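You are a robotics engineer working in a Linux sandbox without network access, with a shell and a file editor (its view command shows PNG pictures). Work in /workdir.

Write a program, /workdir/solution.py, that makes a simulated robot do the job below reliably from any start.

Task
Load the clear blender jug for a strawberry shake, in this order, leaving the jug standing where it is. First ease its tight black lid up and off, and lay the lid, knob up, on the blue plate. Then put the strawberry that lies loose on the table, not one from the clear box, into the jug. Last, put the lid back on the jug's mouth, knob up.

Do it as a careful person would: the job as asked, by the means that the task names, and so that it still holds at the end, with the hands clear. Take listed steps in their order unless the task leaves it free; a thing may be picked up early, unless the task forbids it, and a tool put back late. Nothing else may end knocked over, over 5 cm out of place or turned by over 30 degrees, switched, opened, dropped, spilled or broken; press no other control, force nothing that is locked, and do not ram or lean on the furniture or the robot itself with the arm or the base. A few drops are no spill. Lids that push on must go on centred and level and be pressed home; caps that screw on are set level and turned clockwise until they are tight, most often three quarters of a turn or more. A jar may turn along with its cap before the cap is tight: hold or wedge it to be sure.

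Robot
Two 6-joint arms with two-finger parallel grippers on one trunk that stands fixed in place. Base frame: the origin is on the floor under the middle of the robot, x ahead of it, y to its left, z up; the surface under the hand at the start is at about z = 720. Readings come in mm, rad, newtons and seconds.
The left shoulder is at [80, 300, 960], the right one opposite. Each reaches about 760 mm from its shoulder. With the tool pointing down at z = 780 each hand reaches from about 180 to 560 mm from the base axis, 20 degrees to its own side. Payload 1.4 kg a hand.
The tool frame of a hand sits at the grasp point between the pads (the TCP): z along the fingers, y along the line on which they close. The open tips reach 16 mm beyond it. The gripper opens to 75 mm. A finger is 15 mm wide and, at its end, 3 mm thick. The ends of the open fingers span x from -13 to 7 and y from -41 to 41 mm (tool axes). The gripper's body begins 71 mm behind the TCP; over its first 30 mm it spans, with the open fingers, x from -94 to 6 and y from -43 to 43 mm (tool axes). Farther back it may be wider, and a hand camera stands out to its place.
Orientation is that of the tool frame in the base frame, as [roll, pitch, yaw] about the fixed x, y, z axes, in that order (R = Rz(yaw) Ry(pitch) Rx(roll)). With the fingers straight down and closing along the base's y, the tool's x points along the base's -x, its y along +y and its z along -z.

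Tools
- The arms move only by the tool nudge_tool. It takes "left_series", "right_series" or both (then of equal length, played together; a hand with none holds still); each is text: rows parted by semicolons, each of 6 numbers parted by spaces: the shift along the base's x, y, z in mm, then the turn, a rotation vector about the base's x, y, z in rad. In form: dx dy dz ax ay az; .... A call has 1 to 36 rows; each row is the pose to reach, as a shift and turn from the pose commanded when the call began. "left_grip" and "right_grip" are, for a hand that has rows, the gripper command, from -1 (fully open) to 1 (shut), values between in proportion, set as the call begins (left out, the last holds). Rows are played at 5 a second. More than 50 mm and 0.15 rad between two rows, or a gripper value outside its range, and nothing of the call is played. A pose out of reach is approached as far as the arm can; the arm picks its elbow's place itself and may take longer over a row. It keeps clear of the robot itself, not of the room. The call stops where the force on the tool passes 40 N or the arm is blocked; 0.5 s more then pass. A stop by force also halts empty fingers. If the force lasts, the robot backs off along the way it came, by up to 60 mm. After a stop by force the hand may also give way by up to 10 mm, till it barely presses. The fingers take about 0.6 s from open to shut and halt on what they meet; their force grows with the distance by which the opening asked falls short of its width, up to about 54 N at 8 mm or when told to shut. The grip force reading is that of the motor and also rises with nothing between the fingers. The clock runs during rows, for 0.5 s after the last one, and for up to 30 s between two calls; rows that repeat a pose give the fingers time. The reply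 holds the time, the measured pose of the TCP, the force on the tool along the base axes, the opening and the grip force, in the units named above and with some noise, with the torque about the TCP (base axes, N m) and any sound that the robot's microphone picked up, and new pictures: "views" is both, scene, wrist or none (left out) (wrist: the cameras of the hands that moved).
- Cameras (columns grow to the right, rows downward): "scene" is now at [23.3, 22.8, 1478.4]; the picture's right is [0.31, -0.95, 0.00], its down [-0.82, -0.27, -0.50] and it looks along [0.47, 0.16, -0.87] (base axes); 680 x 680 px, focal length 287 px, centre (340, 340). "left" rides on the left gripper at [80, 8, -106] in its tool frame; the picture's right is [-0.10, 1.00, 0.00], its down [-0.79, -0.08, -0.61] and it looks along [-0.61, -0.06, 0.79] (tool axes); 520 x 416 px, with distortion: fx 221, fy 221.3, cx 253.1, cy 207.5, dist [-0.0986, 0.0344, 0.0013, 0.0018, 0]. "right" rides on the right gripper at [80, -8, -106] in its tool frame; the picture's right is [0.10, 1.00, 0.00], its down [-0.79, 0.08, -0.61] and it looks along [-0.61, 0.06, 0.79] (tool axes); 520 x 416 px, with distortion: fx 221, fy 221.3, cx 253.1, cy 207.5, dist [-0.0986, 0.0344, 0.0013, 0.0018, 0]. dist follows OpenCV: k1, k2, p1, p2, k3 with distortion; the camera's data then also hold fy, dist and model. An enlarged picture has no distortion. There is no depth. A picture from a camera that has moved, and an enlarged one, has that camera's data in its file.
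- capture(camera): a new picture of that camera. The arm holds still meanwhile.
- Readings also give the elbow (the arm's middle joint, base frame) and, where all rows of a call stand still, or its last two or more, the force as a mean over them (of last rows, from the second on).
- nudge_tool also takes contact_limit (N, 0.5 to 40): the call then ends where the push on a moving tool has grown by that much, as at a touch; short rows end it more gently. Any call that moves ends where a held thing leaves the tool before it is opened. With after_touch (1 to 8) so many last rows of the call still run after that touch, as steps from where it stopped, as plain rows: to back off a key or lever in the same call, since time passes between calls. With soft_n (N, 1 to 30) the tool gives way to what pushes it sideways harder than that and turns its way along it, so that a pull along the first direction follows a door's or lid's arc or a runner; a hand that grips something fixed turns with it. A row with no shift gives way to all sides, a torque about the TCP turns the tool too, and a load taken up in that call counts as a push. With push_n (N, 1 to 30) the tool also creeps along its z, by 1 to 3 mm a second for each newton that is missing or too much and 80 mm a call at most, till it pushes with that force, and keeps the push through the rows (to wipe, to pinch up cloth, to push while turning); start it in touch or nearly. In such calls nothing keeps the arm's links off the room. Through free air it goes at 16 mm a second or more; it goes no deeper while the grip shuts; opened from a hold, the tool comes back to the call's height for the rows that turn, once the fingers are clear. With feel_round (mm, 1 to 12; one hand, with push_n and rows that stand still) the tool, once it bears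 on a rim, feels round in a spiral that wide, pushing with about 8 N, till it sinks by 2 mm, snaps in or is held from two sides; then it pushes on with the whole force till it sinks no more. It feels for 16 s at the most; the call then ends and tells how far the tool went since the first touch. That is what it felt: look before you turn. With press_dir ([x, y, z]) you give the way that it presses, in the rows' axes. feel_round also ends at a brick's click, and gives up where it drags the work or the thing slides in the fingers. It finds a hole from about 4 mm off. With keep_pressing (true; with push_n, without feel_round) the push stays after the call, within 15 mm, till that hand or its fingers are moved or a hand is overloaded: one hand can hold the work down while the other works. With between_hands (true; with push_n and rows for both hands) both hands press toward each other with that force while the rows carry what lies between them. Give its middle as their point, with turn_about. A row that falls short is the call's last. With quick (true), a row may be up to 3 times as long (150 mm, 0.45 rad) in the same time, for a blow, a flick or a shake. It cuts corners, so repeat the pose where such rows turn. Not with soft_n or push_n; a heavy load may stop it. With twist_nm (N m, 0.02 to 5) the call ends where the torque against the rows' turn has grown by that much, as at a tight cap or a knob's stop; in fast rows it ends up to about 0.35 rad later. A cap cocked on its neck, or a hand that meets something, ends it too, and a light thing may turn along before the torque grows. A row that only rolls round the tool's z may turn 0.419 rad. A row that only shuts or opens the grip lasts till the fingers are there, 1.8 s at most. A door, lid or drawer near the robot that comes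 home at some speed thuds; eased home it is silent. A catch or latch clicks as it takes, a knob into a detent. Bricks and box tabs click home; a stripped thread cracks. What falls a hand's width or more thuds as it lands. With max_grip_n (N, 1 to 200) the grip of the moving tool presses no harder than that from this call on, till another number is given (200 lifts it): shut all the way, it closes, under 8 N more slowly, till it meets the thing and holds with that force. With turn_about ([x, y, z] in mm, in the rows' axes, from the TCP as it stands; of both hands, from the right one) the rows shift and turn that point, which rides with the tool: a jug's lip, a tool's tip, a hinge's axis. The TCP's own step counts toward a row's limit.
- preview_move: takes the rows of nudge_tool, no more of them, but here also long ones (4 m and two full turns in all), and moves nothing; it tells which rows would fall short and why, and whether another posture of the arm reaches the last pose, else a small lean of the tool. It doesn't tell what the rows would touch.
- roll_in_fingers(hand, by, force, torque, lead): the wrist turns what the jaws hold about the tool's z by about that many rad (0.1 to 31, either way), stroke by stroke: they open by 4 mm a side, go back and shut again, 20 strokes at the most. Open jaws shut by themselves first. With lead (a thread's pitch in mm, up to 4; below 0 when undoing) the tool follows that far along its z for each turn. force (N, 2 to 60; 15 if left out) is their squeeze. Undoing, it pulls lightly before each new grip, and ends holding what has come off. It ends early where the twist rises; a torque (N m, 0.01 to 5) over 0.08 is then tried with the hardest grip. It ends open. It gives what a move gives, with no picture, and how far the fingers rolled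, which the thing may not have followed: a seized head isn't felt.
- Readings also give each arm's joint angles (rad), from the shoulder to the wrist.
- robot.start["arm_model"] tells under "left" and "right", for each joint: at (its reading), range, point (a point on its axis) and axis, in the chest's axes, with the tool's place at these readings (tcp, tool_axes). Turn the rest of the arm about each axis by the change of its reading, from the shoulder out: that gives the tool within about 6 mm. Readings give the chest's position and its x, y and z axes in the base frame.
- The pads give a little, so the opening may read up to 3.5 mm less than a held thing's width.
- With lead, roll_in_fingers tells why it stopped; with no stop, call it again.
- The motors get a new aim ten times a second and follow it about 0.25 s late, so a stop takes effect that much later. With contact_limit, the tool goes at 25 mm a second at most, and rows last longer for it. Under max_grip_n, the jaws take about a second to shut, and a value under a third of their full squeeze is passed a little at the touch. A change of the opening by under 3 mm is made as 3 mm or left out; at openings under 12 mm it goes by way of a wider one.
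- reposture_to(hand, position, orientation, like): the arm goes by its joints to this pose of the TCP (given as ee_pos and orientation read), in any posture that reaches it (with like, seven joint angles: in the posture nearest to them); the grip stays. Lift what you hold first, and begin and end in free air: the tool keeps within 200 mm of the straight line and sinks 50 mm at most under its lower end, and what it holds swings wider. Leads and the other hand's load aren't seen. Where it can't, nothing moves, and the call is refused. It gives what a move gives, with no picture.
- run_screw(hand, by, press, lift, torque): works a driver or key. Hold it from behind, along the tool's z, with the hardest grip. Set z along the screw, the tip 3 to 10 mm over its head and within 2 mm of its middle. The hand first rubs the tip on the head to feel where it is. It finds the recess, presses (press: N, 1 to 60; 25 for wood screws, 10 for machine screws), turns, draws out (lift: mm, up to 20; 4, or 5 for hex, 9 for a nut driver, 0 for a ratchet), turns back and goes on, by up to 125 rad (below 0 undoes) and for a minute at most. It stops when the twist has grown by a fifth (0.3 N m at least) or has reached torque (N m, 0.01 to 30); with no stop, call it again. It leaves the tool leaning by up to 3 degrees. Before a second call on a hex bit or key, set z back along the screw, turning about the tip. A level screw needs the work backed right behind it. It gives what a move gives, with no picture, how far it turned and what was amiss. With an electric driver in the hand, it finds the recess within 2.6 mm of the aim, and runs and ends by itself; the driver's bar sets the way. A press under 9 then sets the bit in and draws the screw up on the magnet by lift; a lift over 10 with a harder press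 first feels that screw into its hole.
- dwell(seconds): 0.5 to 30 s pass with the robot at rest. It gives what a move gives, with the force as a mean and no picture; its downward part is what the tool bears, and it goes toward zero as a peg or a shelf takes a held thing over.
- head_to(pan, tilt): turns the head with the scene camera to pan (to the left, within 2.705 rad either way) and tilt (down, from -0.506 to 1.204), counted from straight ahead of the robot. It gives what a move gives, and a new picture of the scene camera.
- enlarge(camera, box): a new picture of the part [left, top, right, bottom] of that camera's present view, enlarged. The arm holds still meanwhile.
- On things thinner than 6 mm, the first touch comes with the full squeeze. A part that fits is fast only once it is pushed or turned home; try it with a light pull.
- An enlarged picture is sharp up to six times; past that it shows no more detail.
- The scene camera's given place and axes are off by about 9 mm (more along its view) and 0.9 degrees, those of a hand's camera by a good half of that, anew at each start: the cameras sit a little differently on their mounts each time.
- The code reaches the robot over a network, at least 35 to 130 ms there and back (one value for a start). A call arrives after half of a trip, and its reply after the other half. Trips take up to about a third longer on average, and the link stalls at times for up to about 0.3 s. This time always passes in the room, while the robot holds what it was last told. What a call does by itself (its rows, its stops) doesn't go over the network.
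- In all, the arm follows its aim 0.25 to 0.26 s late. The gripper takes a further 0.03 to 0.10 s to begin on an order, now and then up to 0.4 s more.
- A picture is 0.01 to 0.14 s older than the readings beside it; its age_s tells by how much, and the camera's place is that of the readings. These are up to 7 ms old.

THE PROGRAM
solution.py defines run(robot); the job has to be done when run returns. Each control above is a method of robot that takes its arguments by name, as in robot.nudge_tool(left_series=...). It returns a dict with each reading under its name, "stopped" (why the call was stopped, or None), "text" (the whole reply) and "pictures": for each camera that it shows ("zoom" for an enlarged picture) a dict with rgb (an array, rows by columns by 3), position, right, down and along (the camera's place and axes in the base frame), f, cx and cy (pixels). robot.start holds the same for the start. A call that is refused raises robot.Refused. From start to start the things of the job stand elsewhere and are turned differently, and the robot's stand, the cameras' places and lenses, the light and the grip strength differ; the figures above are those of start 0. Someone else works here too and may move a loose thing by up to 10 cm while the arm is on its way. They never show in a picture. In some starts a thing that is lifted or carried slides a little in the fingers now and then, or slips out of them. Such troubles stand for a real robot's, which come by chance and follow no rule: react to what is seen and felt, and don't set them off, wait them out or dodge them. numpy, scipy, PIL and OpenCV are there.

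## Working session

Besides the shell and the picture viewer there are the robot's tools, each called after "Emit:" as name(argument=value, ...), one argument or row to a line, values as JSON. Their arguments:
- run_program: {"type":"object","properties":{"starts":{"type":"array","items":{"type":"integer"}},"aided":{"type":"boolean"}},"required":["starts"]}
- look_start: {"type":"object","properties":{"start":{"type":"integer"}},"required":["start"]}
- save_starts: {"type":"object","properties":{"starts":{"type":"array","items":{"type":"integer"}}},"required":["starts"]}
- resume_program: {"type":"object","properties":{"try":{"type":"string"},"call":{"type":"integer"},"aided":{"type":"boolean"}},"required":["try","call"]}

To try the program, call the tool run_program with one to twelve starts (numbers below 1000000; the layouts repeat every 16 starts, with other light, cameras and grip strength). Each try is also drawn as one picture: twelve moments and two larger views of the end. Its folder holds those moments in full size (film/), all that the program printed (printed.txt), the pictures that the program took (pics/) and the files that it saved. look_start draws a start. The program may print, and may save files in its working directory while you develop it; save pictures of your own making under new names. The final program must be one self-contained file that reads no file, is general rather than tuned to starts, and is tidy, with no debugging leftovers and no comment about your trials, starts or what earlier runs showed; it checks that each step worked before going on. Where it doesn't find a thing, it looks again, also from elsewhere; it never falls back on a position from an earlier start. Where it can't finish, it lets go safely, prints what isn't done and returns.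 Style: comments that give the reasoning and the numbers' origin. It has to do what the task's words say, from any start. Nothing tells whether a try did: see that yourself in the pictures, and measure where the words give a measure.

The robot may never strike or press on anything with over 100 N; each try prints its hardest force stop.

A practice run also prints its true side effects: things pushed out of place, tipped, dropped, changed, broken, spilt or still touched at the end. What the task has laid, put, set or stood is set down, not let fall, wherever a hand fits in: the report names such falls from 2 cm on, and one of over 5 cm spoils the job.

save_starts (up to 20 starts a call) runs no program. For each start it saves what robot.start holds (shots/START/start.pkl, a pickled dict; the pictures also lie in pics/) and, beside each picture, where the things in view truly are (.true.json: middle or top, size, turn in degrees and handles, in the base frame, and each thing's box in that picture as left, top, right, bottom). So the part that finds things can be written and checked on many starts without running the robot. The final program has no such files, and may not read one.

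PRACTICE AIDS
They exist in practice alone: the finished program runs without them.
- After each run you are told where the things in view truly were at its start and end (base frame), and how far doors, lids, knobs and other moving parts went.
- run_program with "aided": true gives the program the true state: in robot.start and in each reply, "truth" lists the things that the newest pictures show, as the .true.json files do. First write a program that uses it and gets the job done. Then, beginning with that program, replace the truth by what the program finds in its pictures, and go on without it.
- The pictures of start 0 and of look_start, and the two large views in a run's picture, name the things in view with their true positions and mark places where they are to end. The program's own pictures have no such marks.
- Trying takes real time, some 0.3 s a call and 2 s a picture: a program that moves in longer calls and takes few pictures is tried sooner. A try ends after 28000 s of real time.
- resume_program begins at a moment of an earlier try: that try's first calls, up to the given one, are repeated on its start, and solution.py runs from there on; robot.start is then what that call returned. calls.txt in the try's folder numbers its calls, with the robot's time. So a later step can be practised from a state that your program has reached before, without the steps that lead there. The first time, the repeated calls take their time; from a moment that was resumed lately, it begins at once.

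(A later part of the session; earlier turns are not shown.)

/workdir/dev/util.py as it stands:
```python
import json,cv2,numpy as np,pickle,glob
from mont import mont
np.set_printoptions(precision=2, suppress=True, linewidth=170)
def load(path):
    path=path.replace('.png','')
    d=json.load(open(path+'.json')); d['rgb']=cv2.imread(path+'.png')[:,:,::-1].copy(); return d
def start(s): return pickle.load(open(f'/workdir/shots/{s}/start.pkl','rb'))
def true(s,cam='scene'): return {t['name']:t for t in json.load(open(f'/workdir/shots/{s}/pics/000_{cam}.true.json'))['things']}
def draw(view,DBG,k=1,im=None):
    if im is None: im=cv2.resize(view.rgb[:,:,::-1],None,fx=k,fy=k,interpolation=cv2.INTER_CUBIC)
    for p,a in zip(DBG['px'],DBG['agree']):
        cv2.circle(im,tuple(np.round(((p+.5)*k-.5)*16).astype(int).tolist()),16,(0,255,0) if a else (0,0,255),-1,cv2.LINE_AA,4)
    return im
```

View /workdir/dev/m.png

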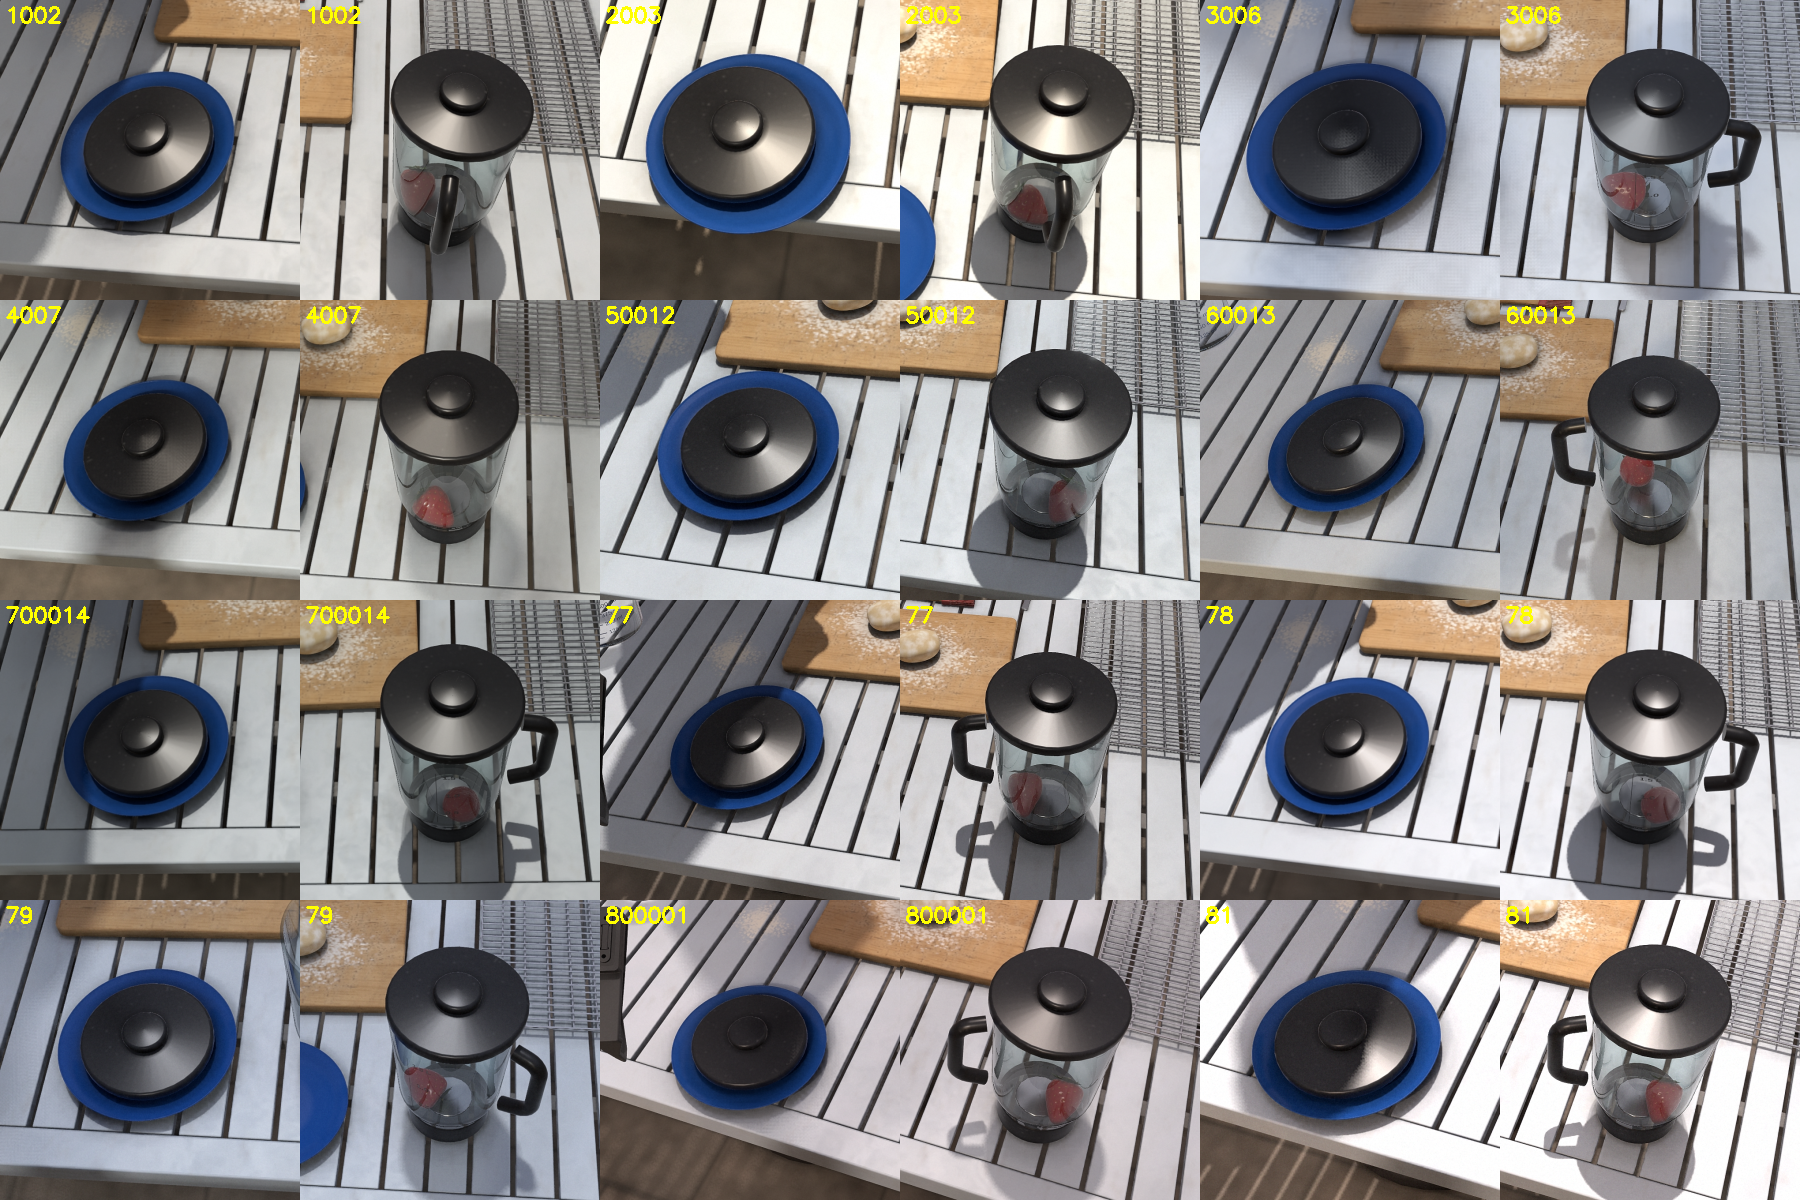

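```bash
cd /workdir && ls && ls dev && wc -l solution.py && cat solution.py | sed -n 1,420p
```

```text
dev
pics
runs
shots
solution.py
start0
b.sh
base.py
berryviews.pkl
build.sh
data.py
droptest.py
e.py
ed.py
ends.py
exp1.py
exp2.py
feet.pkl
feet.py
final.py
grips.py
lidfits.pkl
m.png
m0.png
m1.png
m2.png
m3.png
main.py
mont.py
movetest.py
newberry.py
offs.py
old
pinches.py
replay.py
rolled.pkl
sh.sh
slips.py
steps.py
t.py
t10.py
t11.py
t12.py
t13.py
t14.py
t15.py
t16.py
t17.py
t18.py
t19.py
t2.py
t20.py
t21.py
t3.py
t4.py
t5.py
t6.py
t7.py
t8.py
t9.py
tail.py
util.py
verify.py
vis.py
1269 solution.py
"""Load the blender jug: lid onto the plate, strawberry into the jug, lid back on.

The head camera finds the things and checks the result of each step. Its picture and the
arms' readings disagree by a centimetre or two, so the hand cameras guide every grasp, and
each arm first looks at the seated lid to learn where the jug's mouth is in its own readings.
All things are located by fitting the outline of a body of revolution to a picture.
Units are mm, rad and N; poses are in the base frame.
"""
from itertools import product

import cv2
import numpy as np
from scipy.spatial.transform import Rotation

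UP = np.array([0.0, 0.0, 1.0])


def turn(vector):
    return Rotation.from_rotvec(vector).as_matrix()


def turn_of(matrix):
    return Rotation.from_matrix(matrix).as_rotvec()


def unit(vector):
    return np.asarray(vector, float) / np.linalg.norm(vector, axis=-1, keepdims=True)


def level_direction(angle):
    return np.stack([np.cos(angle), np.sin(angle), 0 * angle], -1)


def apart(a, b):
    """The horizontal distance between two places."""
    return np.hypot(a[0] - b[0], a[1] - b[1])


def revolve(profile, count=90):
    """Points of a body of revolution about z, from (radius, height) pairs."""
    around = level_direction(np.linspace(0, 2 * np.pi, count, endpoint=False))
    return np.vstack([radius * around + height * UP for radius, height in profile])


def grid(x, y, step, heights=(0,)):
    return np.array([[a, b, c] for a in np.arange(-x, x + 1, step)
                     for b in np.arange(-y, y + 1, step) for c in heights], float)


def block(low, high):
    """Points that fill a box, at most 12 mm apart."""
    ticks = [np.linspace(a, b, int(np.ceil((b - a) / 12)) + 1) for a, b in zip(low, high)]
    return np.stack(np.meshgrid(*ticks), -1).reshape(-1, 3)


# ---------------------------------------------------------------------------------------
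# Shapes. The table's height is given; the things' sizes are measured from their pictures.

TABLE = 720.0
JUG_HEIGHT = 205.0
MOUTH = TABLE + JUG_HEIGHT
WALL_RADIUS = 66.5   # middle of the jug's 3 mm wall
FOOT_RADIUS = 51.0   # the dark ring that the jug stands on
# Centre line of the 18 mm handle, from the middle of the mouth, when it points along x.
HANDLE = np.array([[r, 0, -depth] for r, depth in [
    (76, 28), (86, 28), (96, 29), (105, 37), (108, 50), (107, 65),
    (106, 80), (105, 95), (103, 108), (95, 119), (84, 122), (74, 122)]], float)
HANDLE_RADIUS = 9.0

# The lid's origin is the middle of the face that rests on the jug's rim. It is split into
# convex parts: top, knob and the skirt that goes into the mouth (with 3 mm of play).
# A lid pose is (x, y, z, lean about x, lean about y).
LID = [revolve([(73.5, 0.4), (73.5, 8.2), (72.3, 10.3), (70.6, 11.2), (24, 16)]),
       revolve([(24.6, 16), (24.6, 21.9), (22.9, 24.6), (18, 25.2)], 30),
       revolve([(62, 0), (62, -12.5)])]
KNOB_FOOT = 16.0      # the knob is only 9 mm tall, so the fingertips go right down to its foot
LID_ON_PLATE = 19.0   # the skirt's depth plus the thickness of the plate's floor
PLATE = [revolve([(99, 17), (99, 20)])]

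# The strawberry is a blunt cone along x with its origin in the widest ring, near its crown of
# leaves. It is a little wider than tall. Its pose is (x, y, z, yaw, pitch).
BERRY_AXES = np.eye(3)[[1, 2, 0]] * [1, 1.04, 0.98] @ turn([0, 0.18, 0]).T
BERRY = revolve([(3, -38), (6.5, -36), (11.5, -30), (15.4, -22.5), (19.5, -14), (21.4, -7.5), (22, -3), (22, 1),
                 (21.3, 5.5), (19.8, 9.5), (13.6, 13)], 24) @ BERRY_AXES
CROWN = revolve([(17, 16)], 12) @ BERRY_AXES
# It rests with its tip raised or, once it has been nudged or has fallen, on its flank or its crown.
BERRY_WAYS = list(product(np.radians(np.arange(0, 360, 6)), (0.0, -0.65, 1.4)))
BERRY_RADIUS = 21.5
BERRY_AREA = 1800.0   # of its outline, in mm^2
RED = 0.17            # half of its redness when it is seen through the jug
DULL_RED = 0.11       # of its shaded underside, which mirrors the table
BERRY_IN_JUG = 47.0   # height of its middle over the table when it lies on the jug's floor

# The middle and the half sizes of the part of the table that the arms can work on.
WORK_MIDDLE = np.array([520.0, 0.0, 0.0])
WORK_HALF = (280, 600)


def lid_rotation(pose):
    return turn([pose[3], pose[4], 0.0])


def berry_rotation(pose):
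    return turn(pose[3] * UP) @ turn([0.0, pose[4], 0.0])


# ---------------------------------------------------------------------------------------
# Seeing

class View:
    """One picture with its camera; shift corrects the camera's place."""

    def __init__(self, picture, shift=(0, 0, 0)):
        self.rgb = np.asarray(picture["rgb"])
        self.size = np.array(self.rgb.shape[1::-1])
        self.eye = np.asarray(picture["position"], float) + shift
        self.axes = Rotation.from_matrix([picture["right"], picture["down"], picture["along"]]).as_matrix()
        self.f = np.array([picture["f"], picture.get("fy") or picture["f"]], float)
        self.centre = np.array([picture["cx"], picture["cy"]], float)
        self.dist = np.zeros(5) if picture.get("dist") is None else np.asarray(picture["dist"], float)

    def pixel(self, points):
        local = (np.asarray(points, float) - self.eye) @ self.axes.T
        depth = np.maximum(local[..., 2], 1.0)
        x, y = local[..., 0] / depth, local[..., 1] / depth
        k1, k2, p1, p2, k3 = self.dist
        r2 = x * x + y * y
        gain = 1 + r2 * (k1 + r2 * (k2 + r2 * k3))
        bent = np.stack([x * gain + 2 * p1 * x * y + p2 * (r2 + 2 * x * x),
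                         y * gain + p1 * (r2 + 2 * y * y) + 2 * p2 * x * y], -1)
        return bent * self.f + self.centre

    def ray(self, pixels):
        flat = (np.reshape(pixels, (-1, 1, 2)) - self.centre) / self.f
        xy = cv2.undistortPoints(flat, np.eye(3), self.dist).reshape(np.shape(pixels))
        return unit(np.concatenate([xy, np.ones_like(xy[..., :1])], -1) @ self.axes)

    def on_plane(self, pixels, z):
        ray = self.ray(pixels)
        return self.eye + ray * (z - self.eye[2]) / np.minimum(ray[..., 2:], -1e-6)

    def pixel_area(self, point):
        """How many mm^2 a pixel covers at that point, square to the line of sight."""
        a, b, c = self.ray(self.pixel(point) + np.array([[0, 0], [1, 0], [0, 1]]))
        return np.linalg.norm(np.cross(b - a, c - a)) * np.sum((point - self.eye) ** 2)

    def shows(self, pixels):
        return np.all((pixels >= 2) & (pixels < self.size - 3), -1)

    # The colour measures are ratios, so that exposure and shadows hardly change them.
    # The 20 grey levels added to each divisor keep the grain of dark pixels from counting.

    def channels(self):
        return cv2.GaussianBlur(self.rgb.astype(np.float32), (0, 0), 0.7).transpose(2, 0, 1)

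    def lightness(self):
        """Low on black things; higher on anything that is brighter or has a colour."""
        rgb = self.channels() + 20
        return np.log(rgb.max(0)) + 1 - rgb.min(0) / rgb.max(0)

    def blueness(self):
        r, _, b = self.channels()
        return (b - r) / (b + 20)

    def redness(self):
        """0.65 on a strawberry, 0.3 on one behind glass; yellowish things like wood stay near 0."""
        r, g, b = self.channels()
        return (r - np.maximum(g, b) - np.maximum(g - b, 0)) / (r + 20)

    def greenness(self):
        r, g, b = self.channels()
        return (g - np.maximum(r, b)) / (g + 20)

    def blackness(self):
        """1 on dark pixels without colour, falling to 0 on bright or coloured ones."""
        colour = np.maximum(self.blueness(), self.redness())
        return np.clip((150 - self.channels().max(0)) / 60, 0, 1) * np.clip((0.4 - colour) / 0.15, 0, 1)


def sample(image, pixels):
    """The image's values at these pixels, in batches that cv2.remap can take."""
    where = np.asarray(pixels, np.float32).reshape(-1, pixels.shape[-2], 2)
    values = [cv2.remap(image, where[i:i + 30000], None, cv2.INTER_LINEAR, borderMode=cv2.BORDER_REPLICATE)
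              for i in range(0, len(where), 30000)]
    return np.vstack(values).reshape(pixels.shape[:-1])


def edge_offsets(image, pixels, normals, reach):
    """For each outline point: how far out along its normal the image steps up, and by how much.

    A step has to be sharp and to last for 6 pixels, which rules out thin highlights.
    """
    n = 12
    steps = np.arange(-reach - 6.5, reach + 6.6, 0.5)
    side = normals[:, ::-1] * [1, -1]
    lines = pixels[:, None] + normals[:, None] * steps[:, None]
    profile = sum(sample(image, lines + side[:, None] * k) for k in (-1, 0, 1)) / 3
    window = np.lib.stride_tricks.sliding_window_view(profile, 2 * n + 1, axis=1)
    sharp = window[..., n + 2] - window[..., n - 2]
    lasting = window[..., n + 3:].min(-1) - np.median(window[..., :n - 1], -1)
    steps = steps[n:-n]
    merit = np.sqrt(np.maximum(sharp, 0) * np.maximum(lasting, 0)) * (1 - 0.5 * (steps / reach) ** 2)
    best = 1 + np.argmax(merit[:, 1:-1], 1)
    each = np.arange(len(best))
    a, b, c = (sharp[each, best + k] for k in (-1, 0, 1))
    between = np.clip((a - c) / np.minimum(2 * (a - 2 * b + c), -1e-6), -1, 1)
    return steps[best] + 0.5 * between, np.minimum(b, lasting[each, best])


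def fit_edges(view, image, outline, start, spread, reaches):
    """Moves a model's outline onto the image's edges by robust least squares.

    outline(values) gives a function that places the outline's points, and their normals in
    the picture. spread is how far each value is expected from start; reaches is the search
    range in pixels of each round. Returns the values and the share of the outline that lies
    on an edge, which is the measure of whether the thing is really there.
    """
    start, spread = np.asarray(start, float), np.asarray(spread, float)
    values = start.copy()
    for reach in reaches:
        place, normals = outline(values)
        pixels = view.pixel(place(values))
        offsets, rise = edge_offsets(image, pixels, normals, reach)
        trust = np.clip(rise / 0.1 - 1, 0, 1) * view.shows(pixels)   # steps under 0.1 are grain
        slopes = 100 * np.stack([np.sum((view.pixel(place(values + d)) - pixels) * normals, 1)
                                 for d in np.diag(spread / 100)], 1)
        step = np.zeros(len(values))
        for width in (reach, reach / 2, reach / 3, max(reach / 4, 0.7)):
            weighted = slopes.T * trust / (1 + ((offsets - slopes @ step) / width) ** 2) ** 2
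            step = np.linalg.solve(weighted @ slopes + np.eye(len(values)),
                                   weighted @ offsets + (start - values) / spread)
        values += step * spread
    on_edge = (np.abs(offsets - slopes @ step) < 1.2) & (trust > 0.3)
    return values, on_edge.mean()


def outward_normals(curve, tangents):
    normals = unit(tangents)[:, ::-1] * [1, -1]
    return normals * np.sign(np.sum(normals * (curve - curve.mean(0))))


def silhouette(view, points):
    """Which points of a convex body form its outline, and the outline's normals."""
    pixels = view.pixel(points)
    index = cv2.convexHull(pixels.astype(np.float32), returnPoints=False).ravel()
    hull = pixels[index]
    return index, outward_normals(hull, np.roll(hull, -1, 0) - np.roll(hull, 1, 0))


def fit_body(view, image, parts, rotation, start, spread, reach):
    """Fits a body made of convex parts that is lower in the image than its surroundings."""
    def outline(values):
        placed = [part @ rotation(values).T + values[:3] for part in parts]
        found = [silhouette(view, points) for points in placed]
        hulls = [view.pixel(points[index]).astype(np.float32) for points, (index, _) in zip(placed, found)]
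        free = np.array([all(cv2.pointPolygonTest(other, p.tolist(), True) < -1.5
                             for other in hulls if other is not hull) for hull in hulls for p in hull])
        points = np.vstack([part[index] for part, (index, _) in zip(parts, found)])[free]
        return (lambda v: points @ rotation(v).T + v[:3]), np.vstack([n for _, n in found])[free]

    reach = max(4, int(reach * view.f[0] / np.linalg.norm(start[:3] - view.eye)))
    reaches = (reach, max(4, reach * 2 // 3), max(4, reach // 2), 4, 3, 3, 2)
    return fit_edges(view, image, outline, start, spread, reaches)


def best_places(places, scores, spacing, count=4):
    """The places with the highest scores, no two of them closer than spacing."""
    scores = scores.copy()
    for _ in range(min(count, len(places))):
        best = places[np.argmax(scores)]
        scores[np.linalg.norm(places - best, axis=1) < spacing] = -1
        yield best


def best_fit(fits):
    return max(fits, key=lambda fit: fit[1])


def seek_body(view, image, inside, parts, rotation, guess, shifts, spread, band):
    """Tries a body at all shifts from the guessed pose and refines the four best.

    A place scores where the image rises across the outline (sampled band mm to either side)
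    and has the right colour, told by inside, within it.
    """
    soft = cv2.GaussianBlur(image, (0, 0), max(0.6, 0.25 * band * view.f[0] / np.linalg.norm(guess[:3] - view.eye)))
    body = parts[0] @ rotation(guess).T
    index, _ = silhouette(view, body + guess[:3])
    rim = body[index][np.linspace(0, len(index) - 1, 40).astype(int)]
    spokes = rim - rim.mean(0)
    places = guess[:3] + shifts[:, None] + rim
    inner, outer = view.pixel(places - band * unit(spokes)), view.pixel(places + band * unit(spokes))
    rise = np.clip((sample(soft, outer) - sample(soft, inner)) / 0.4, 0, 1)
    core = sample(inside, view.pixel((places - 0.4 * spokes)[:, ::2])).mean(1)
    score = np.where(view.shows(outer), rise * sample(inside, inner), 0.2).mean(1) * (0.5 + 0.5 * core)
    return best_fit(fit_body(view, image, parts, rotation, guess + np.r_[shift, 0, 0], spread, 1.6 * band)
                    for shift in best_places(shifts, score, 1.5 * band))


HERE = np.zeros((1, 3))               # no shifts: the guess is only refined
FREE = (10, 10, 10, 0.08, 0.08)       # spread of a disc whose height and lean are open
AT_REST = (10, 10, 10, 0.003, 0.003)  # of one whose lean is known
FLAT = (10, 10, 0.1, 0.001, 0.001)    # and of one that lies level at a known height


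def fit_lid(view, guess, shifts, spread=FREE):
    return seek_body(view, view.lightness(), view.blackness(), LID, lid_rotation, guess, shifts, spread, band=5)


def track_lid(view, last, spread):
    """The lid near where it was just seen. On the plate it mirrors the blue and a search can
    settle on a false edge, so the last pose, refined within 3 mm, is a candidate as well."""
    return best_fit([fit_body(view, view.lightness(), LID, lid_rotation, last, spread, 3),
                     fit_lid(view, last, grid(9, 9, 3, (-8, -4, 0, 4, 8)), spread)])


def fit_plate(view, guess, shifts):
    blue = view.blueness()   # about 0.6 on the plate; at most 0.25 on white in bluish light
    pose, match = seek_body(view, -blue, np.clip((blue - 0.25) / 0.15, 0, 1), PLATE, lid_rotation,
                            np.r_[guess, 0, 0], shifts, FLAT, band=8)
    return pose[:3], match


def fit_berry(view, spot, ways=BERRY_WAYS):
    """Lays the strawberry's outline over the red patch near spot in each of these ways (yaw, pitch).

    Returns for each way the pose, its overlap with the patch (0 to 1) and a score. The outline
    is almost a triangle and fits tolerably three ways round, so the leaves have a say in that.
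    """
    redness, greenness = view.redness(), view.greenness()
    cells, middle = grid(45, 45, 1)[:, :2], spot
    nearness = np.exp(-np.sum(cells ** 2, 1) / 25 ** 2)
    for _ in range(3):   # a window square to the line of sight moves onto the nearest patch
        sight, distance = unit(middle - view.eye), np.linalg.norm(middle - view.eye)
        across = unit(np.cross(sight, view.axes[1]))
        axes = np.array([across, np.cross(sight, across)])
        pixels = view.pixel(middle + cells @ axes)
        shade, leaves = sample(redness, pixels), sample(greenness, pixels) > 0.08
        red = shade > DULL_RED + max(0, np.median(shade[nearness < 0.05]))   # warm light reddens the table, too
        # Seen end on, the leaves cut the red into islands, which have to count as one patch.
        joined = cv2.dilate((red | leaves).astype(np.uint8).reshape(91, 91), np.ones((5, 5)))
        patches = cv2.connectedComponents(joined)[1].ravel()
        red &= patches == np.argmax(np.bincount(patches, nearness * red))
        middle = middle + cells[red].sum(0) / max(red.sum(), 1) @ axes
    if red.sum() < 0.1 * BERRY_AREA:
        return np.zeros((len(ways), 5)), np.zeros(len(ways)), np.zeros(len(ways))

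    def hidden_by(points):
        rays = points - view.eye
        corners = (rays @ axes.T * distance / (rays @ sight)[:, None] - cells[0])[:, ::-1]
        hull = cv2.convexHull(np.round(16 * corners).astype(np.int32))
        return cv2.fillConvexPoly(np.zeros((91, 91), np.uint8), hull, 1, shift=4).ravel() > 0

    # Its distance follows from the spot's height, good to 2.5 mm, and from its width, good to 3 %.
    trust_in_width = 1 / (1 + (0.03 * distance * sight[2] / 2.5) ** 2)
    poses, overlaps, scores = [], [], []
    for way in ways:
        rot = berry_rotation(np.r_[spot, way])
        body, crown, place = BERRY @ rot.T, CROWN @ rot.T, middle
        drop = (body[:, 2].min() + BERRY_RADIUS) * UP   # rests it on the table, BERRY_RADIUS under the pose
        for _ in range(5):
            covered, leafy = hidden_by(place + body - drop), hidden_by(place + crown - drop)
            if crown.mean(0) @ sight > 0:   # the crown is on the far side
                leafy &= ~covered
            bare = covered & (red | ~(leaves | leafy))
            ray = place + (cells[red].mean(0) - cells[bare].mean(0)) @ axes - view.eye
            by_height, by_width = (spot[2] - view.eye[2]) / ray[2], np.ptp(cells[covered, 0]) / np.ptp(cells[red, 0])
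            place = view.eye + ray * (by_height + trust_in_width * (by_width - by_height))
        poses.append(np.r_[place, way])
        overlaps.append(np.sum(bare & red) / np.sum(bare | red))
        scores.append(np.sum(bare & red) / np.sum(covered & ~leaves | red)
                      + 0.5 * np.sum(leaves & leafy) / (leaves.sum() + leafy.sum() + 200))
    return np.array(poses), np.array(overlaps), np.array(scores)


def fit_foot(view, guess, across):
    """Fits the near arc of the jug's foot, the one edge of the jug not seen through glass.

    The dark handle can hide a third of the arc and mislead the fit, so it is begun at many places.
    """
    image = view.lightness()
    toward = view.eye - guess
    arc = level_direction(np.arctan2(toward[1], toward[0]) + np.radians(np.linspace(-80, 80, 50)))
    places = guess + grid(across, across, 2)
    soft = cv2.GaussianBlur(image, (0, 0), 1.5)
    on_foot = view.pixel(places[:, None] + FOOT_RADIUS * arc + 9 * UP)
    on_table = view.pixel(places[:, None] + (FOOT_RADIUS + 5) * arc)
    rise = np.clip((sample(soft, on_table) - sample(soft, on_foot)) / 0.4, 0, 1)
    score = (rise * sample(view.blackness(), on_foot)).mean(1)

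    def place(values):
        return FOOT_RADIUS * arc + np.r_[values, guess[2]]

    def outline(values):
        pixels = view.pixel(place(values))
        return place, outward_normals(pixels, np.gradient(pixels, axis=0))

    def merit(fit):
        return fit[1] - 0.7 * np.median(sample(image, view.pixel(place(fit[0]) + 4 * UP)))

    fits = [fit_edges(view, image, outline, start[:2], (5, 5), (6, 4, 3, 2))
            for start in best_places(places, score, 3, count=16)]
    # The foot's shadow has the same outline up to 20 mm away, but is lighter inside by 0.5 or more.
    values, match = max((fit for fit in fits if apart(fit[0], best_fit(fits)[0]) < 20), key=merit)
    return np.r_[values, guess[2]], match


def fit_handle(view, mouth):
    """The handle's centre line: of all ways it could point, the darkest. Needs the lid off."""
    image = cv2.GaussianBlur(view.lightness(), (0, 0), 5)
    lines = np.array([HANDLE @ turn(yaw * UP).T for yaw in np.radians(np.arange(0, 360, 3))])
    return lines[np.argmin(sample(image, view.pixel(mouth + lines)).mean(1))]


def red_spots(view, z):
    """The red patches of a picture, as places at height z with their areas in strawberries."""
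    red = (view.redness() > RED).astype(np.uint8)
    _, _, stats, middles = cv2.connectedComponentsWithStats(red)
    spots = []
    for pixels, middle in zip(stats[1:, cv2.CC_STAT_AREA], middles[1:]):
        place = view.on_plane(middle, z)
```

```bash
cd /workdir && cat dev/t21.py; cat dev/final.py; cat dev/ed.py; cat dev/verify.py
```

```text
import sys,glob,json,numpy as np
sys.path.insert(0,'dev')
from util import load
g={}; exec(open('solution.py').read(),g)
for d in sorted(glob.glob('runs/05[389]_*')):
    f=sorted(glob.glob(d+'/pics/*zoom.png'))[-1]; v=g['View'](load(f))
    mid=v.on_plane(v.size/2.0,925-80.0)
    sp=[(p,s) for p,s in g['red_spots'](v,767.0) if g['apart'](p,mid)<75]
    print(d[5:],'%.2f/%.0f'%(sum(s for _,s in sp),g['apart'](np.average([p for p,_ in sp],0,[s for _,s in sp]),mid)) if sp else 'none',end='; ')
import ast,re,collections
src=open('/workdir/dev/vis.py').read().rstrip('\n')+'\n\n\n'+open('/workdir/dev/main.py').read().lstrip('\n')
src=''.join(l for l in src.splitlines(True) if not re.match(r'\s*LOG(_OUTLINE)?\(',l))
assert 'LOG' not in src
tree=ast.parse(src); open('/workdir/solution.py','w').write(src)
loads=collections.Counter(n.id for n in ast.walk(tree) if isinstance(n,ast.Name) and isinstance(n.ctx,ast.Load))
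attrs=collections.Counter(n.attr for n in ast.walk(tree) if isinstance(n,ast.Attribute) and isinstance(n.ctx,ast.Load))
for n in ast.walk(tree):
    if isinstance(n,(ast.FunctionDef,ast.ClassDef)) and not loads[n.name] and not attrs[n.name] and n.name!='__init__': print('unused def',n.name)
    if isinstance(n,ast.Attribute) and isinstance(n.ctx,ast.Store) and not attrs[n.attr]: print('unused attr',n.attr)
    if isinstance(n,ast.FunctionDef):
        used={m.id for m in ast.walk(n) if isinstance(m,ast.Name) and isinstance(m.ctx,ast.Load)}
        made={m.id for m in ast.walk(n) if isinstance(m,ast.Name) and isinstance(m.ctx,ast.Store)}|{a.arg for a in n.args.args}
        if made-used-{'_','self'}: print('unused in',n.name,made-used-{'_','self'})
for n in tree.body:
    if isinstance(n,ast.Assign):
        for t in ast.walk(n):
            if isinstance(t,ast.Name) and isinstance(t.ctx,ast.Store) and not loads[t.id]: print('unused const',t.id)
for i,l in enumerate(src.splitlines(),1):
    if len(l)>118: print('long',i,len(l))
print(len(src.splitlines()),'lines')
def edit(fn, pairs):
    s=open(fn).read()
    for a,b in pairs:
        assert s.count(a)==1,(s.count(a),a)
        s=s.replace(a,b)
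    open(fn,'w').write(s)
def between(fn,a,b,new):
    s=open(fn).read(); i=s.index(a); j=s.index(b,i) if b else len(s)
    open(fn,'w').write(s[:i]+new+s[j:])
import sys,glob,json,cv2,numpy as np
sys.path.insert(0,'dev')
from mont import mont
ims=[]
for d in sorted(glob.glob('runs/%s_*'%sys.argv[1])):
    fs=[f for f in sorted(glob.glob(d+'/pics/*.png')) if '/000_' not in f]
    rights=[i for i,f in enumerate(fs) if 'right' in f]
    # the close-up of the plate that follows the lid's release, and the last one of the jug
    first=[i for i in rights if i>12][0]
    scenes=[i for i,f in enumerate(fs[:first]) if 'scene' in f]
    for f in (fs[scenes[-2]+1],fs[-1]):
        im=cv2.resize(cv2.imread(f),(300,300),interpolation=cv2.INTER_AREA)
        cv2.putText(im,d.split('start')[1],(5,22),0,0.7,(0,255,255),2); ims.append(im)
mont(ims,6,'dev/m.png')
```

```bash
cd /workdir && sed -n 420,830p solution.py
```

```text
        place = view.on_plane(middle, z)
        if pixels >= 12 and np.all(np.abs(place - WORK_MIDDLE)[:2] < WORK_HALF):
            spots.append((place, pixels * view.pixel_area(place) / BERRY_AREA))
    return spots


def lone_berries(view, z):
    """Places of red patches of one strawberry's size. Those in the box have red neighbours."""
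    spots = red_spots(view, z)
    return [place for place, size in spots if 0.3 < size < 1.7
            and sum(area for other, area in spots if apart(other, place) < 70) < 1.9]


# ---------------------------------------------------------------------------------------
# Moving

class Setback(Exception):
    """A step didn't work this time; it is begun again from a fresh look."""


class OutOfReach(Setback):
    """No plan was found; the next try may stretch the arms further."""


# Corners of the fully open finger on the +y side that the hand camera sees in outline, and
# the middle of the fingertips' lower corners (tool frame).
FINGER = np.array([[-35.3, 37.5, -29.9], [-3.2, 37.5, 14.6], [8.8, 38.8, 17.0],
                   [7.4, 45.1, -11.2], [8.2, 60.7, -51.2]])
TIP = np.array([8.0, 0.0, 16.5])
OPEN = 75.0
# Stiffness of the joints in N m/rad, from the way the hand sags under a load.
STIFFNESS = np.array([80, 80, 80, 10, 10, 10])
# The elbow's range for planning. It is straight at 0.24 rad, and near there the soft arm
# overshoots by centimetres and goes on swinging. Folded further than the upper end, the
# arm refuses poses although the joint has range left.
ELBOW = (0.85, 2.72)
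ELBOW_AT_NEED = 0.55
BERRY_GRIP = 1.6   # at least: friction then bears six strawberries; soft food dents from 7 N on
TOUCH = 0.45       # empty fingers at rest read up to 0.3 N
HIGH = MOUTH + 65  # with the TCP this high, the hand and a held strawberry pass over the jug


def hand_rotation(heading, tilt):
    """Fingers down, then raised by tilt toward heading; the camera is on the lower side."""
    return turn(heading * UP) @ turn([0, -tilt, 0]) @ np.diag([-1.0, 1.0, -1.0])


def hand_points(opening):
    """Points that fill the fingers, gripper, wrist, camera and its stalk (tool frame)."""
    half = opening / 2
    finger = np.vstack([block((-10, half, 0), (9, half + 5, 17)), block((-25, half, -15), (9, half + 10, -6)),
                        block((-40, half, -35), (9, half + 17, -25)), block((-55, half, -71), (9, half + 24, -45))])
    return np.vstack([finger, finger * [1, -1, 1], block((-94, -45, -170), (6, 45, -71)),
                      block((-120, -45, -250), (0, 45, -170)), block((6, -15, -120), (60, 15, -96)),
                      block((60, -28, -126), (100, 28, -86))])


class Arm:
    """One arm with its hand camera.

    The joints are soft and stick, so every move is reckoned from the measured pose and not
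    from the commanded one: whatever sag there is then stays compensated.
    """

    def __init__(self, robot, side):
        self.robot, self.side = robot, side
        self.sign = 1 if side == "left" else -1
        model = robot.start["arm_model"][side]
        chest, axes = np.array(robot.start["chest position"]), np.array(robot.start["chest axes"])
        self.used = [i for i, (low, high) in enumerate(model["range"]) if high > low]
        self.home = np.array(model["at"])[self.used]
        self.limits = np.array(model["range"])[self.used] + [0.08, -0.08]
        self.limits[2] = ELBOW
        self.pivots = np.array(model["point"])[self.used] @ axes + chest
        self.hinges = unit(np.array(model["axis"])[self.used] @ axes)
        self.home_pos = np.array(model["tcp"]) @ axes + chest
        self.home_rot = Rotation.from_matrix((np.array(model["tool_axes"]) @ axes).T).as_matrix()
        self.bend = np.eye(3)             # from the tool's read orientation to its true one
        self.camera_shift = np.zeros(3)   # from the camera's given place to its true one
        self.offset = np.zeros(3)         # from the head camera's coordinates to this arm's, at the jug
        self.droop = 0.0                  # by how much a level hand would be lower than it is read to be
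        self.way_in = []                  # poses above the work by which the hand has come
        self.asked = OPEN                 # the opening last asked for
        self.held_width = None            # the opening on what it holds; None when empty
        self.taken_at = None              # way_in and pose of the last grasp
        self.read(robot.start)

    def read(self, reply):
        self.pos = np.array(reply[self.side + "_ee_pos"], float)
        self.read_rot = Rotation.from_euler("xyz", reply[self.side + "_orientation"]).as_matrix()
        self.width, self.squeeze = reply[self.side + "_gripper_width"], reply[self.side + "_gripper_force"]
        self.joints = np.array(reply[self.side + "_joint angles"])[self.used]

    @property
    def rot(self):
        return self.read_rot @ self.bend

    def forward(self, joints):
        """The tool's position, orientation and Jacobian at these joint angles."""
        rot, shift, pivots, hinges = np.eye(3), np.zeros(3), [], []
        for hinge, pivot, angle in zip(self.hinges, self.pivots, joints - self.home):
            pivots.append(rot @ pivot + shift)
            hinges.append(rot @ hinge)
            step = turn(hinge * angle)
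            shift, rot = rot @ (pivot - step @ pivot) + shift, rot @ step
        pos = rot @ self.home_pos + shift
        return pos, rot @ self.home_rot, np.c_[np.cross(hinges, pos - np.array(pivots)), hinges].T

    def reaches(self, pos, rot):
        """Damped least squares within the joints' ranges; a radian counts as 200 mm."""
        joints, scale = self.home.copy(), np.array([1, 1, 1, 200, 200, 200.0])
        for _ in range(40):
            at, facing, slopes = self.forward(joints)
            miss = np.r_[pos - at, turn_of(rot @ self.bend.T @ facing.T)] * scale
            if np.linalg.norm(miss) < 0.5:
                return True
            slopes = slopes * scale[:, None]
            step = np.linalg.solve(slopes.T @ slopes + 25 * np.eye(6), slopes.T @ miss)
            joints = np.clip(joints + step * min(1, 0.3 / np.abs(step).max()), *self.limits.T)
        return False

    def heading_to(self, point):
        return np.arctan2(point[1] - self.pivots[0][1], point[0] - self.pivots[0][0])

    def nudge(self, rows, opening=None):
        """Plays these rows and tells why they were stopped, if they were."""
        order = {self.side + "_series": "; ".join(" ".join("%.4f" % v for v in row) for row in rows)}
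        if opening is not None:
            self.asked = min(opening, OPEN)
            order[self.side + "_grip"] = float(1 - 2 * self.asked / OPEN)
        reply = self.robot.nudge_tool(**order)
        self.read(reply)
        return reply["stopped"]

    def set_fingers(self, opening, rows=2):
        self.nudge(np.zeros((rows, 6)), opening)

    def shift(self, by=(0, 0, 0), twist=(0, 0, 0), step=30.0, hold=0, opening=None):
        """One straight move in rows of step mm and 0.11 rad, with hold more rows to settle."""
        total = np.r_[by, twist].astype(float)
        count = min(36 - hold, int(np.ceil(max(np.linalg.norm(by) / step, np.linalg.norm(twist) / 0.11, 1))))
        stopped = self.nudge([total * min(1, (i + 1) / count) for i in range(count + hold)], opening)
        slid = "left the tool" in str(stopped)   # may still be told once the hand is empty
        if self.held_width:
            self.check_hold(slid)
        if stopped and not slid:
            raise Setback("the %s arm was stopped: %s" % (self.side, stopped))

    def feel(self):
        """Steadies the grip force, which is read to 0.4 N, by a mean of three."""
        readings = [self.squeeze]
        for _ in range(2):
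            self.read(self.robot.dwell(seconds=0.5))
            readings.append(self.squeeze)
        self.squeeze = np.mean(readings)

    def close_a_step(self):
        """Asked for a little under 3 mm, the fingers go just 3 mm. Longer steps can overshoot."""
        self.set_fingers(self.width - 2.5)
        if self.squeeze > TOUCH / 2:
            self.feel()

    def check_hold(self, slid):
        """Fingers that only pinch don't follow a thing that slides, so slack ones close by a step."""
        if self.squeeze < TOUCH or slid:
            self.feel()
        if self.squeeze < TOUCH and self.asked > 0:
            self.close_a_step()
        # The pads give by up to 3.5 mm; fingers that have shut twice as far have lost their hold.
        if self.squeeze < TOUCH or self.width < self.held_width - 7:
            self.held_width = None
            raise Setback("it slipped out of the %s hand" % self.side)
        if slid:
            raise Setback("it slid in the %s hand" % self.side)

    def trim(self, pos, rot, **options):
        self.shift(pos - self.pos, turn_of(rot @ self.rot.T), **options)

    def go(self, pos, rot, **options):
        """Goes to a pose in free air. The joints' friction leaves it 5 to 12 mm off, rarely 25."""
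        for _ in range(3):
            self.trim(pos, rot, **options)
            if np.linalg.norm(self.pos - pos) < 12:
                return
        if np.linalg.norm(self.pos - pos) > 25:
            raise Setback("the %s hand doesn't get to its place" % self.side)

    def enter(self, *poses, **options):
        """Goes through poses above the work and keeps them as the way out."""
        self.leave()
        for pose in poses:
            self.go(*pose, **options)
            self.way_in.append(pose)

    def leave(self):
        while self.way_in:
            self.go(*self.way_in[-1], step=20)
            self.way_in.pop()

    def park(self, wide=False):
        """Out of the head camera's view of the table, and higher than anything on it."""
        self.leave()
        if self.pos[2] < HIGH - 40:
            self.trim(np.r_[self.pos[:2], HIGH], self.rot)
        x, y, heading = (150, 500, 1.0) if wide else (260, 400, 0.35)
        self.go(np.array([x, y * self.sign, HIGH + 25]), hand_rotation(heading * self.sign, 0.4),
                step=40, opening=OPEN)

    def press(self, point, force):
        """Adds so many newtons straight down on a held point; returns what isn't lost by sinking.

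        Each joint is wound up by what that force asks of it. Just aiming lower would bend
        the soft wrist and shove the light jug forward.
        """
        slopes = self.forward(self.joints)[2]
        load = -force * np.r_[UP, np.cross(point - self.pos, UP)]
        move = slopes @ (slopes.T @ load / 1000 / STIFFNESS)
        height = self.pos[2]
        self.shift(move[:3], move[3:], step=6)
        return force * np.clip(1 - (self.pos[2] - height) / move[2], 0, 1)

    def pinch(self, narrowest):
        """Closes on a strawberry step by step until the grip is just firm enough.

        A limit on the grip force is passed at the touch, which would bruise it. Its own give
        doses the force instead, by about 2 N a mm. A whole step would be too much once the
        pads touch or are well within its 45.5 mm, so they then go 5 mm back and two steps forward.
        """
        for _ in range(25):
            if self.squeeze >= BERRY_GRIP or self.width < narrowest:
                return
            if self.squeeze > TOUCH or self.width < 45.2:
                self.set_fingers(self.width + 5)
                self.close_a_step()
            self.close_a_step()

    def grasp(self, widths, soft=False):
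        """Closes the fingers and checks by opening and force that they hold the thing as meant."""
        opening = self.asked
        if soft:
            self.pinch(widths[0])
        else:
            self.set_fingers(0, rows=4)
        if self.squeeze < BERRY_GRIP or not widths[0] < self.width < widths[1]:
            self.let_go(opening)
            raise Setback("the %s fingers found no proper hold" % self.side)
        self.held_width, self.taken_at = self.width, (list(self.way_in), (self.pos, self.rot))

    def let_go(self, opening=OPEN):
        self.held_width = None
        self.set_fingers(opening, rows=4)

    def view_of(self, picture):
        view = View(picture, self.read_rot @ self.camera_shift)
        correction = self.rot @ self.read_rot.T
        view.eye = self.pos + correction @ (view.eye - self.pos)
        view.axes = view.axes @ correction.T
        return view

    def look(self):
        return self.view_of(self.robot.capture(camera=self.side)["pictures"][self.side])

    def find_camera(self, view):
        """Learns how the camera sits on its mount from where it sees the fully open fingers."""
        share = np.linspace(0, 1, 14)[:, None]
        edges = [(0, 1, share), (2, 3, np.linspace(0.15, 0.9, 6)[:, None]), (3, 4, share[1:])]
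        points = np.vstack([FINGER[a] + (FINGER[b] - FINGER[a]) * t for a, b, t in edges])
        along = np.vstack([np.tile(unit(FINGER[b] - FINGER[a]), (len(t), 1)) for a, b, t in edges])
        points, along = np.vstack([points, points * [1, -1, 1]]), np.vstack([along, along * [-1, 1, -1]])

        def place(values):
            return self.pos + (points + values) @ self.rot.T

        def outline(values):
            return place, unit(view.pixel(place(values + along)) - view.pixel(place(values)))[:, ::-1] * [1, -1]

        values, match = fit_edges(view, view.lightness(), outline, np.zeros(3), (6, 6, 6), (18, 12, 8, 4, 3))
        if match > 0.7:
            self.camera_shift = self.camera_shift - values
        return match > 0.7


# ---------------------------------------------------------------------------------------
# The job

ATTEMPTS = 8          # for each step
CLEAR_VIEW = 0.6      # share of its outline that must match for a thing in plain view,
FAIR_VIEW = 0.45      # for one that is in shadow or mirrors what it lies on,
PART_VIEW = 0.33      # and for one that the hand half hides
FOOT_VIEW = 0.4       # the jug's foot has 0.45 to 0.95, other dark curves up to 0.35
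BERRY_OVERLAP = 0.65   # it is 0.8 or more for a strawberry in plain view
BERRY_OPENING = 70.0   # nine 3 mm steps from here squeeze the strawberry by 2 mm, with about 3.5 N
PINCH = np.array([-3.0, 0.0, 2.0])   # middle of the pads' area near the tips (tool frame)


class Job:
    """Places kept here are in the head camera's coordinates; an arm adds its offset."""

    def __init__(self, robot):
        self.robot = robot
        self.troubles = Setback, robot.Refused, ValueError, cv2.error   # the last two: a fit that degenerates
        self.left, self.right = self.arms = Arm(robot, "left"), Arm(robot, "right")
        self.head_shift = np.zeros(3)
        self.scene = View(robot.start["pictures"]["scene"])
        self.seat = None     # the lid's pose when it is on the jug
        self.foot = None     # the middle of the jug's foot on the table
        self.handle = np.empty((0, 3))
        self.plate = None
        self.tilt = None     # of the left hand on the lid
        self.lid_in_hand = None   # its middle and axis in the tool frame
        self.narrowest_pinch = 41.7   # on the strawberry's widest ring, the fingers stop at 42.5 to 44 mm
        self.seating_force = 5.5   # grows if the lid doesn't go home; a harder press can shift the jug

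    # --- finding things

    def close_up(self, point, radius):
        """The head camera's view of so many mm around a point, enlarged six times at most."""
        scene = self.scene
        half = max(scene.size[0] / 12, radius * scene.f[0] / ((point - scene.eye) @ scene.axes[2]))
        middle = np.clip(scene.pixel(point), half, scene.size - half)
        box = np.round(np.r_[middle - half, middle + half]).tolist()
        return View(self.robot.enlarge(camera="scene", box=box)["pictures"]["zoom"], self.head_shift)

    def jug_view(self):
        return self.close_up(self.seat[:3] - 80 * UP, 170)

    def overviews(self, by_hand=True):
        """Views of the table, each with a way to look closer, for as long as more are wanted:
        from the head, again with the free arms further aside, then from each free hand."""
        free = [arm for arm in self.arms if not arm.held_width]
        for wide in (False, True):
            for arm in free if wide else ():
                arm.park(wide=True)
            self.scene = View(self.robot.capture(camera="scene")["pictures"]["scene"], self.head_shift)
            yield self.scene, self.close_up
        for arm in free if by_hand else ():
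            arm.go(np.array([300, 240 * arm.sign, HIGH + 40]), hand_rotation(-0.3 * arm.sign, 0.4), hold=1)
            view = arm.look()
            arm.park()
            yield view, lambda point, radius, view=view: view

    def find_lid(self, heights, by_hand=True):
        """Seeks the lid at each of these heights; its size in a close view tells the true one."""
        for view, closer in self.overviews(by_hand):
            for height in heights:
                rough, _ = fit_lid(view, np.r_[WORK_MIDDLE + height * UP, 0, 0], grid(*WORK_HALF, 5), FLAT)
                close = closer(rough[:3], 150)
                # Down at the table it is first tried lying flat: its shadow would pull a free fit askew.
                lid, match = fit_lid(close, rough, HERE, FLAT)
                if height < MOUTH and match > FAIR_VIEW:
                    return lid
                lid, match = fit_lid(close, rough, np.arange(-40, 41, 4)[:, None] * unit(rough[:3] - view.eye))
                if match > CLEAR_VIEW:
                    return lid
        raise Setback("the lid isn't to be seen")

    def find_plate(self):
        for view, closer in self.overviews():
            rough, _ = fit_plate(view, WORK_MIDDLE + TABLE * UP, grid(*WORK_HALF, 8))
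            plate, match = fit_plate(closer(rough, 150), rough, grid(16, 16, 8))
            if match > PART_VIEW:
                return plate
        raise Setback("the plate isn't to be seen")

    def find_berry(self):
        """The loose strawberry's pose and the scores of all ways it could lie; None if it is in the jug."""
        for view, closer in self.overviews():
            if self.berry_in_jug():
                return None
            places = lone_berries(view, TABLE + BERRY_RADIUS)
            for place in sorted(places, key=lambda place: apart(place, self.right.pivots[0])):
                poses, overlaps, scores = fit_berry(closer(place, 60), place)
                best = np.argmax(scores)
                if overlaps[best] > BERRY_OVERLAP:
                    return poses[best], scores
        raise Setback("the loose strawberry isn't to be seen")

    def berry_in_jug(self):
        """Seen from the head, one on the table behind the jug seems 56 mm or more off its axis."""
        spots = [(place, size) for place, size in red_spots(self.jug_view(), TABLE + BERRY_IN_JUG)
                 if apart(place, self.seat) < 70]
        places, sizes = [place for place, _ in spots], [size for _, size in spots]
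        return sum(sizes) > 0.2 and apart(np.average(places, 0, sizes), self.seat) < 48

    def follow_jug(self):
        """Takes in a shift of the jug that its foot shows: a nudge, or else the 10 cm by which
        someone may have moved it. Returns the head camera's view of the jug."""
        view = self.jug_view()
        for across in (14, 110):
            foot, match = fit_foot(view, self.foot, across)
            if match > FOOT_VIEW:
                self.seat[:3] += foot - self.foot
                self.foot = foot
                break
        return view

    def survey(self):
        for arm in self.arms:
            found = arm.find_camera(arm.view_of(self.robot.start["pictures"][arm.side]))
            arm.park()
            if not found:
                arm.find_camera(arm.look())
        # The head camera's height is corrected so that the seated lid is at its known height.
        self.seat = self.find_lid([MOUTH], by_hand=False)
        self.head_shift = self.head_shift + (MOUTH - self.seat[2]) * UP
        self.seat[2] = MOUTH
        self.plate = self.find_plate()
        self.foot, _ = fit_foot(self.jug_view(), self.seat[:3] - JUG_HEIGHT * UP, 6)
        # From 45 degrees on, the fingertips have their whole width against the low knob.
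        self.tilt = self.least_tilt(self.left, 45, 0)
        for arm in (self.right, self.left):
```

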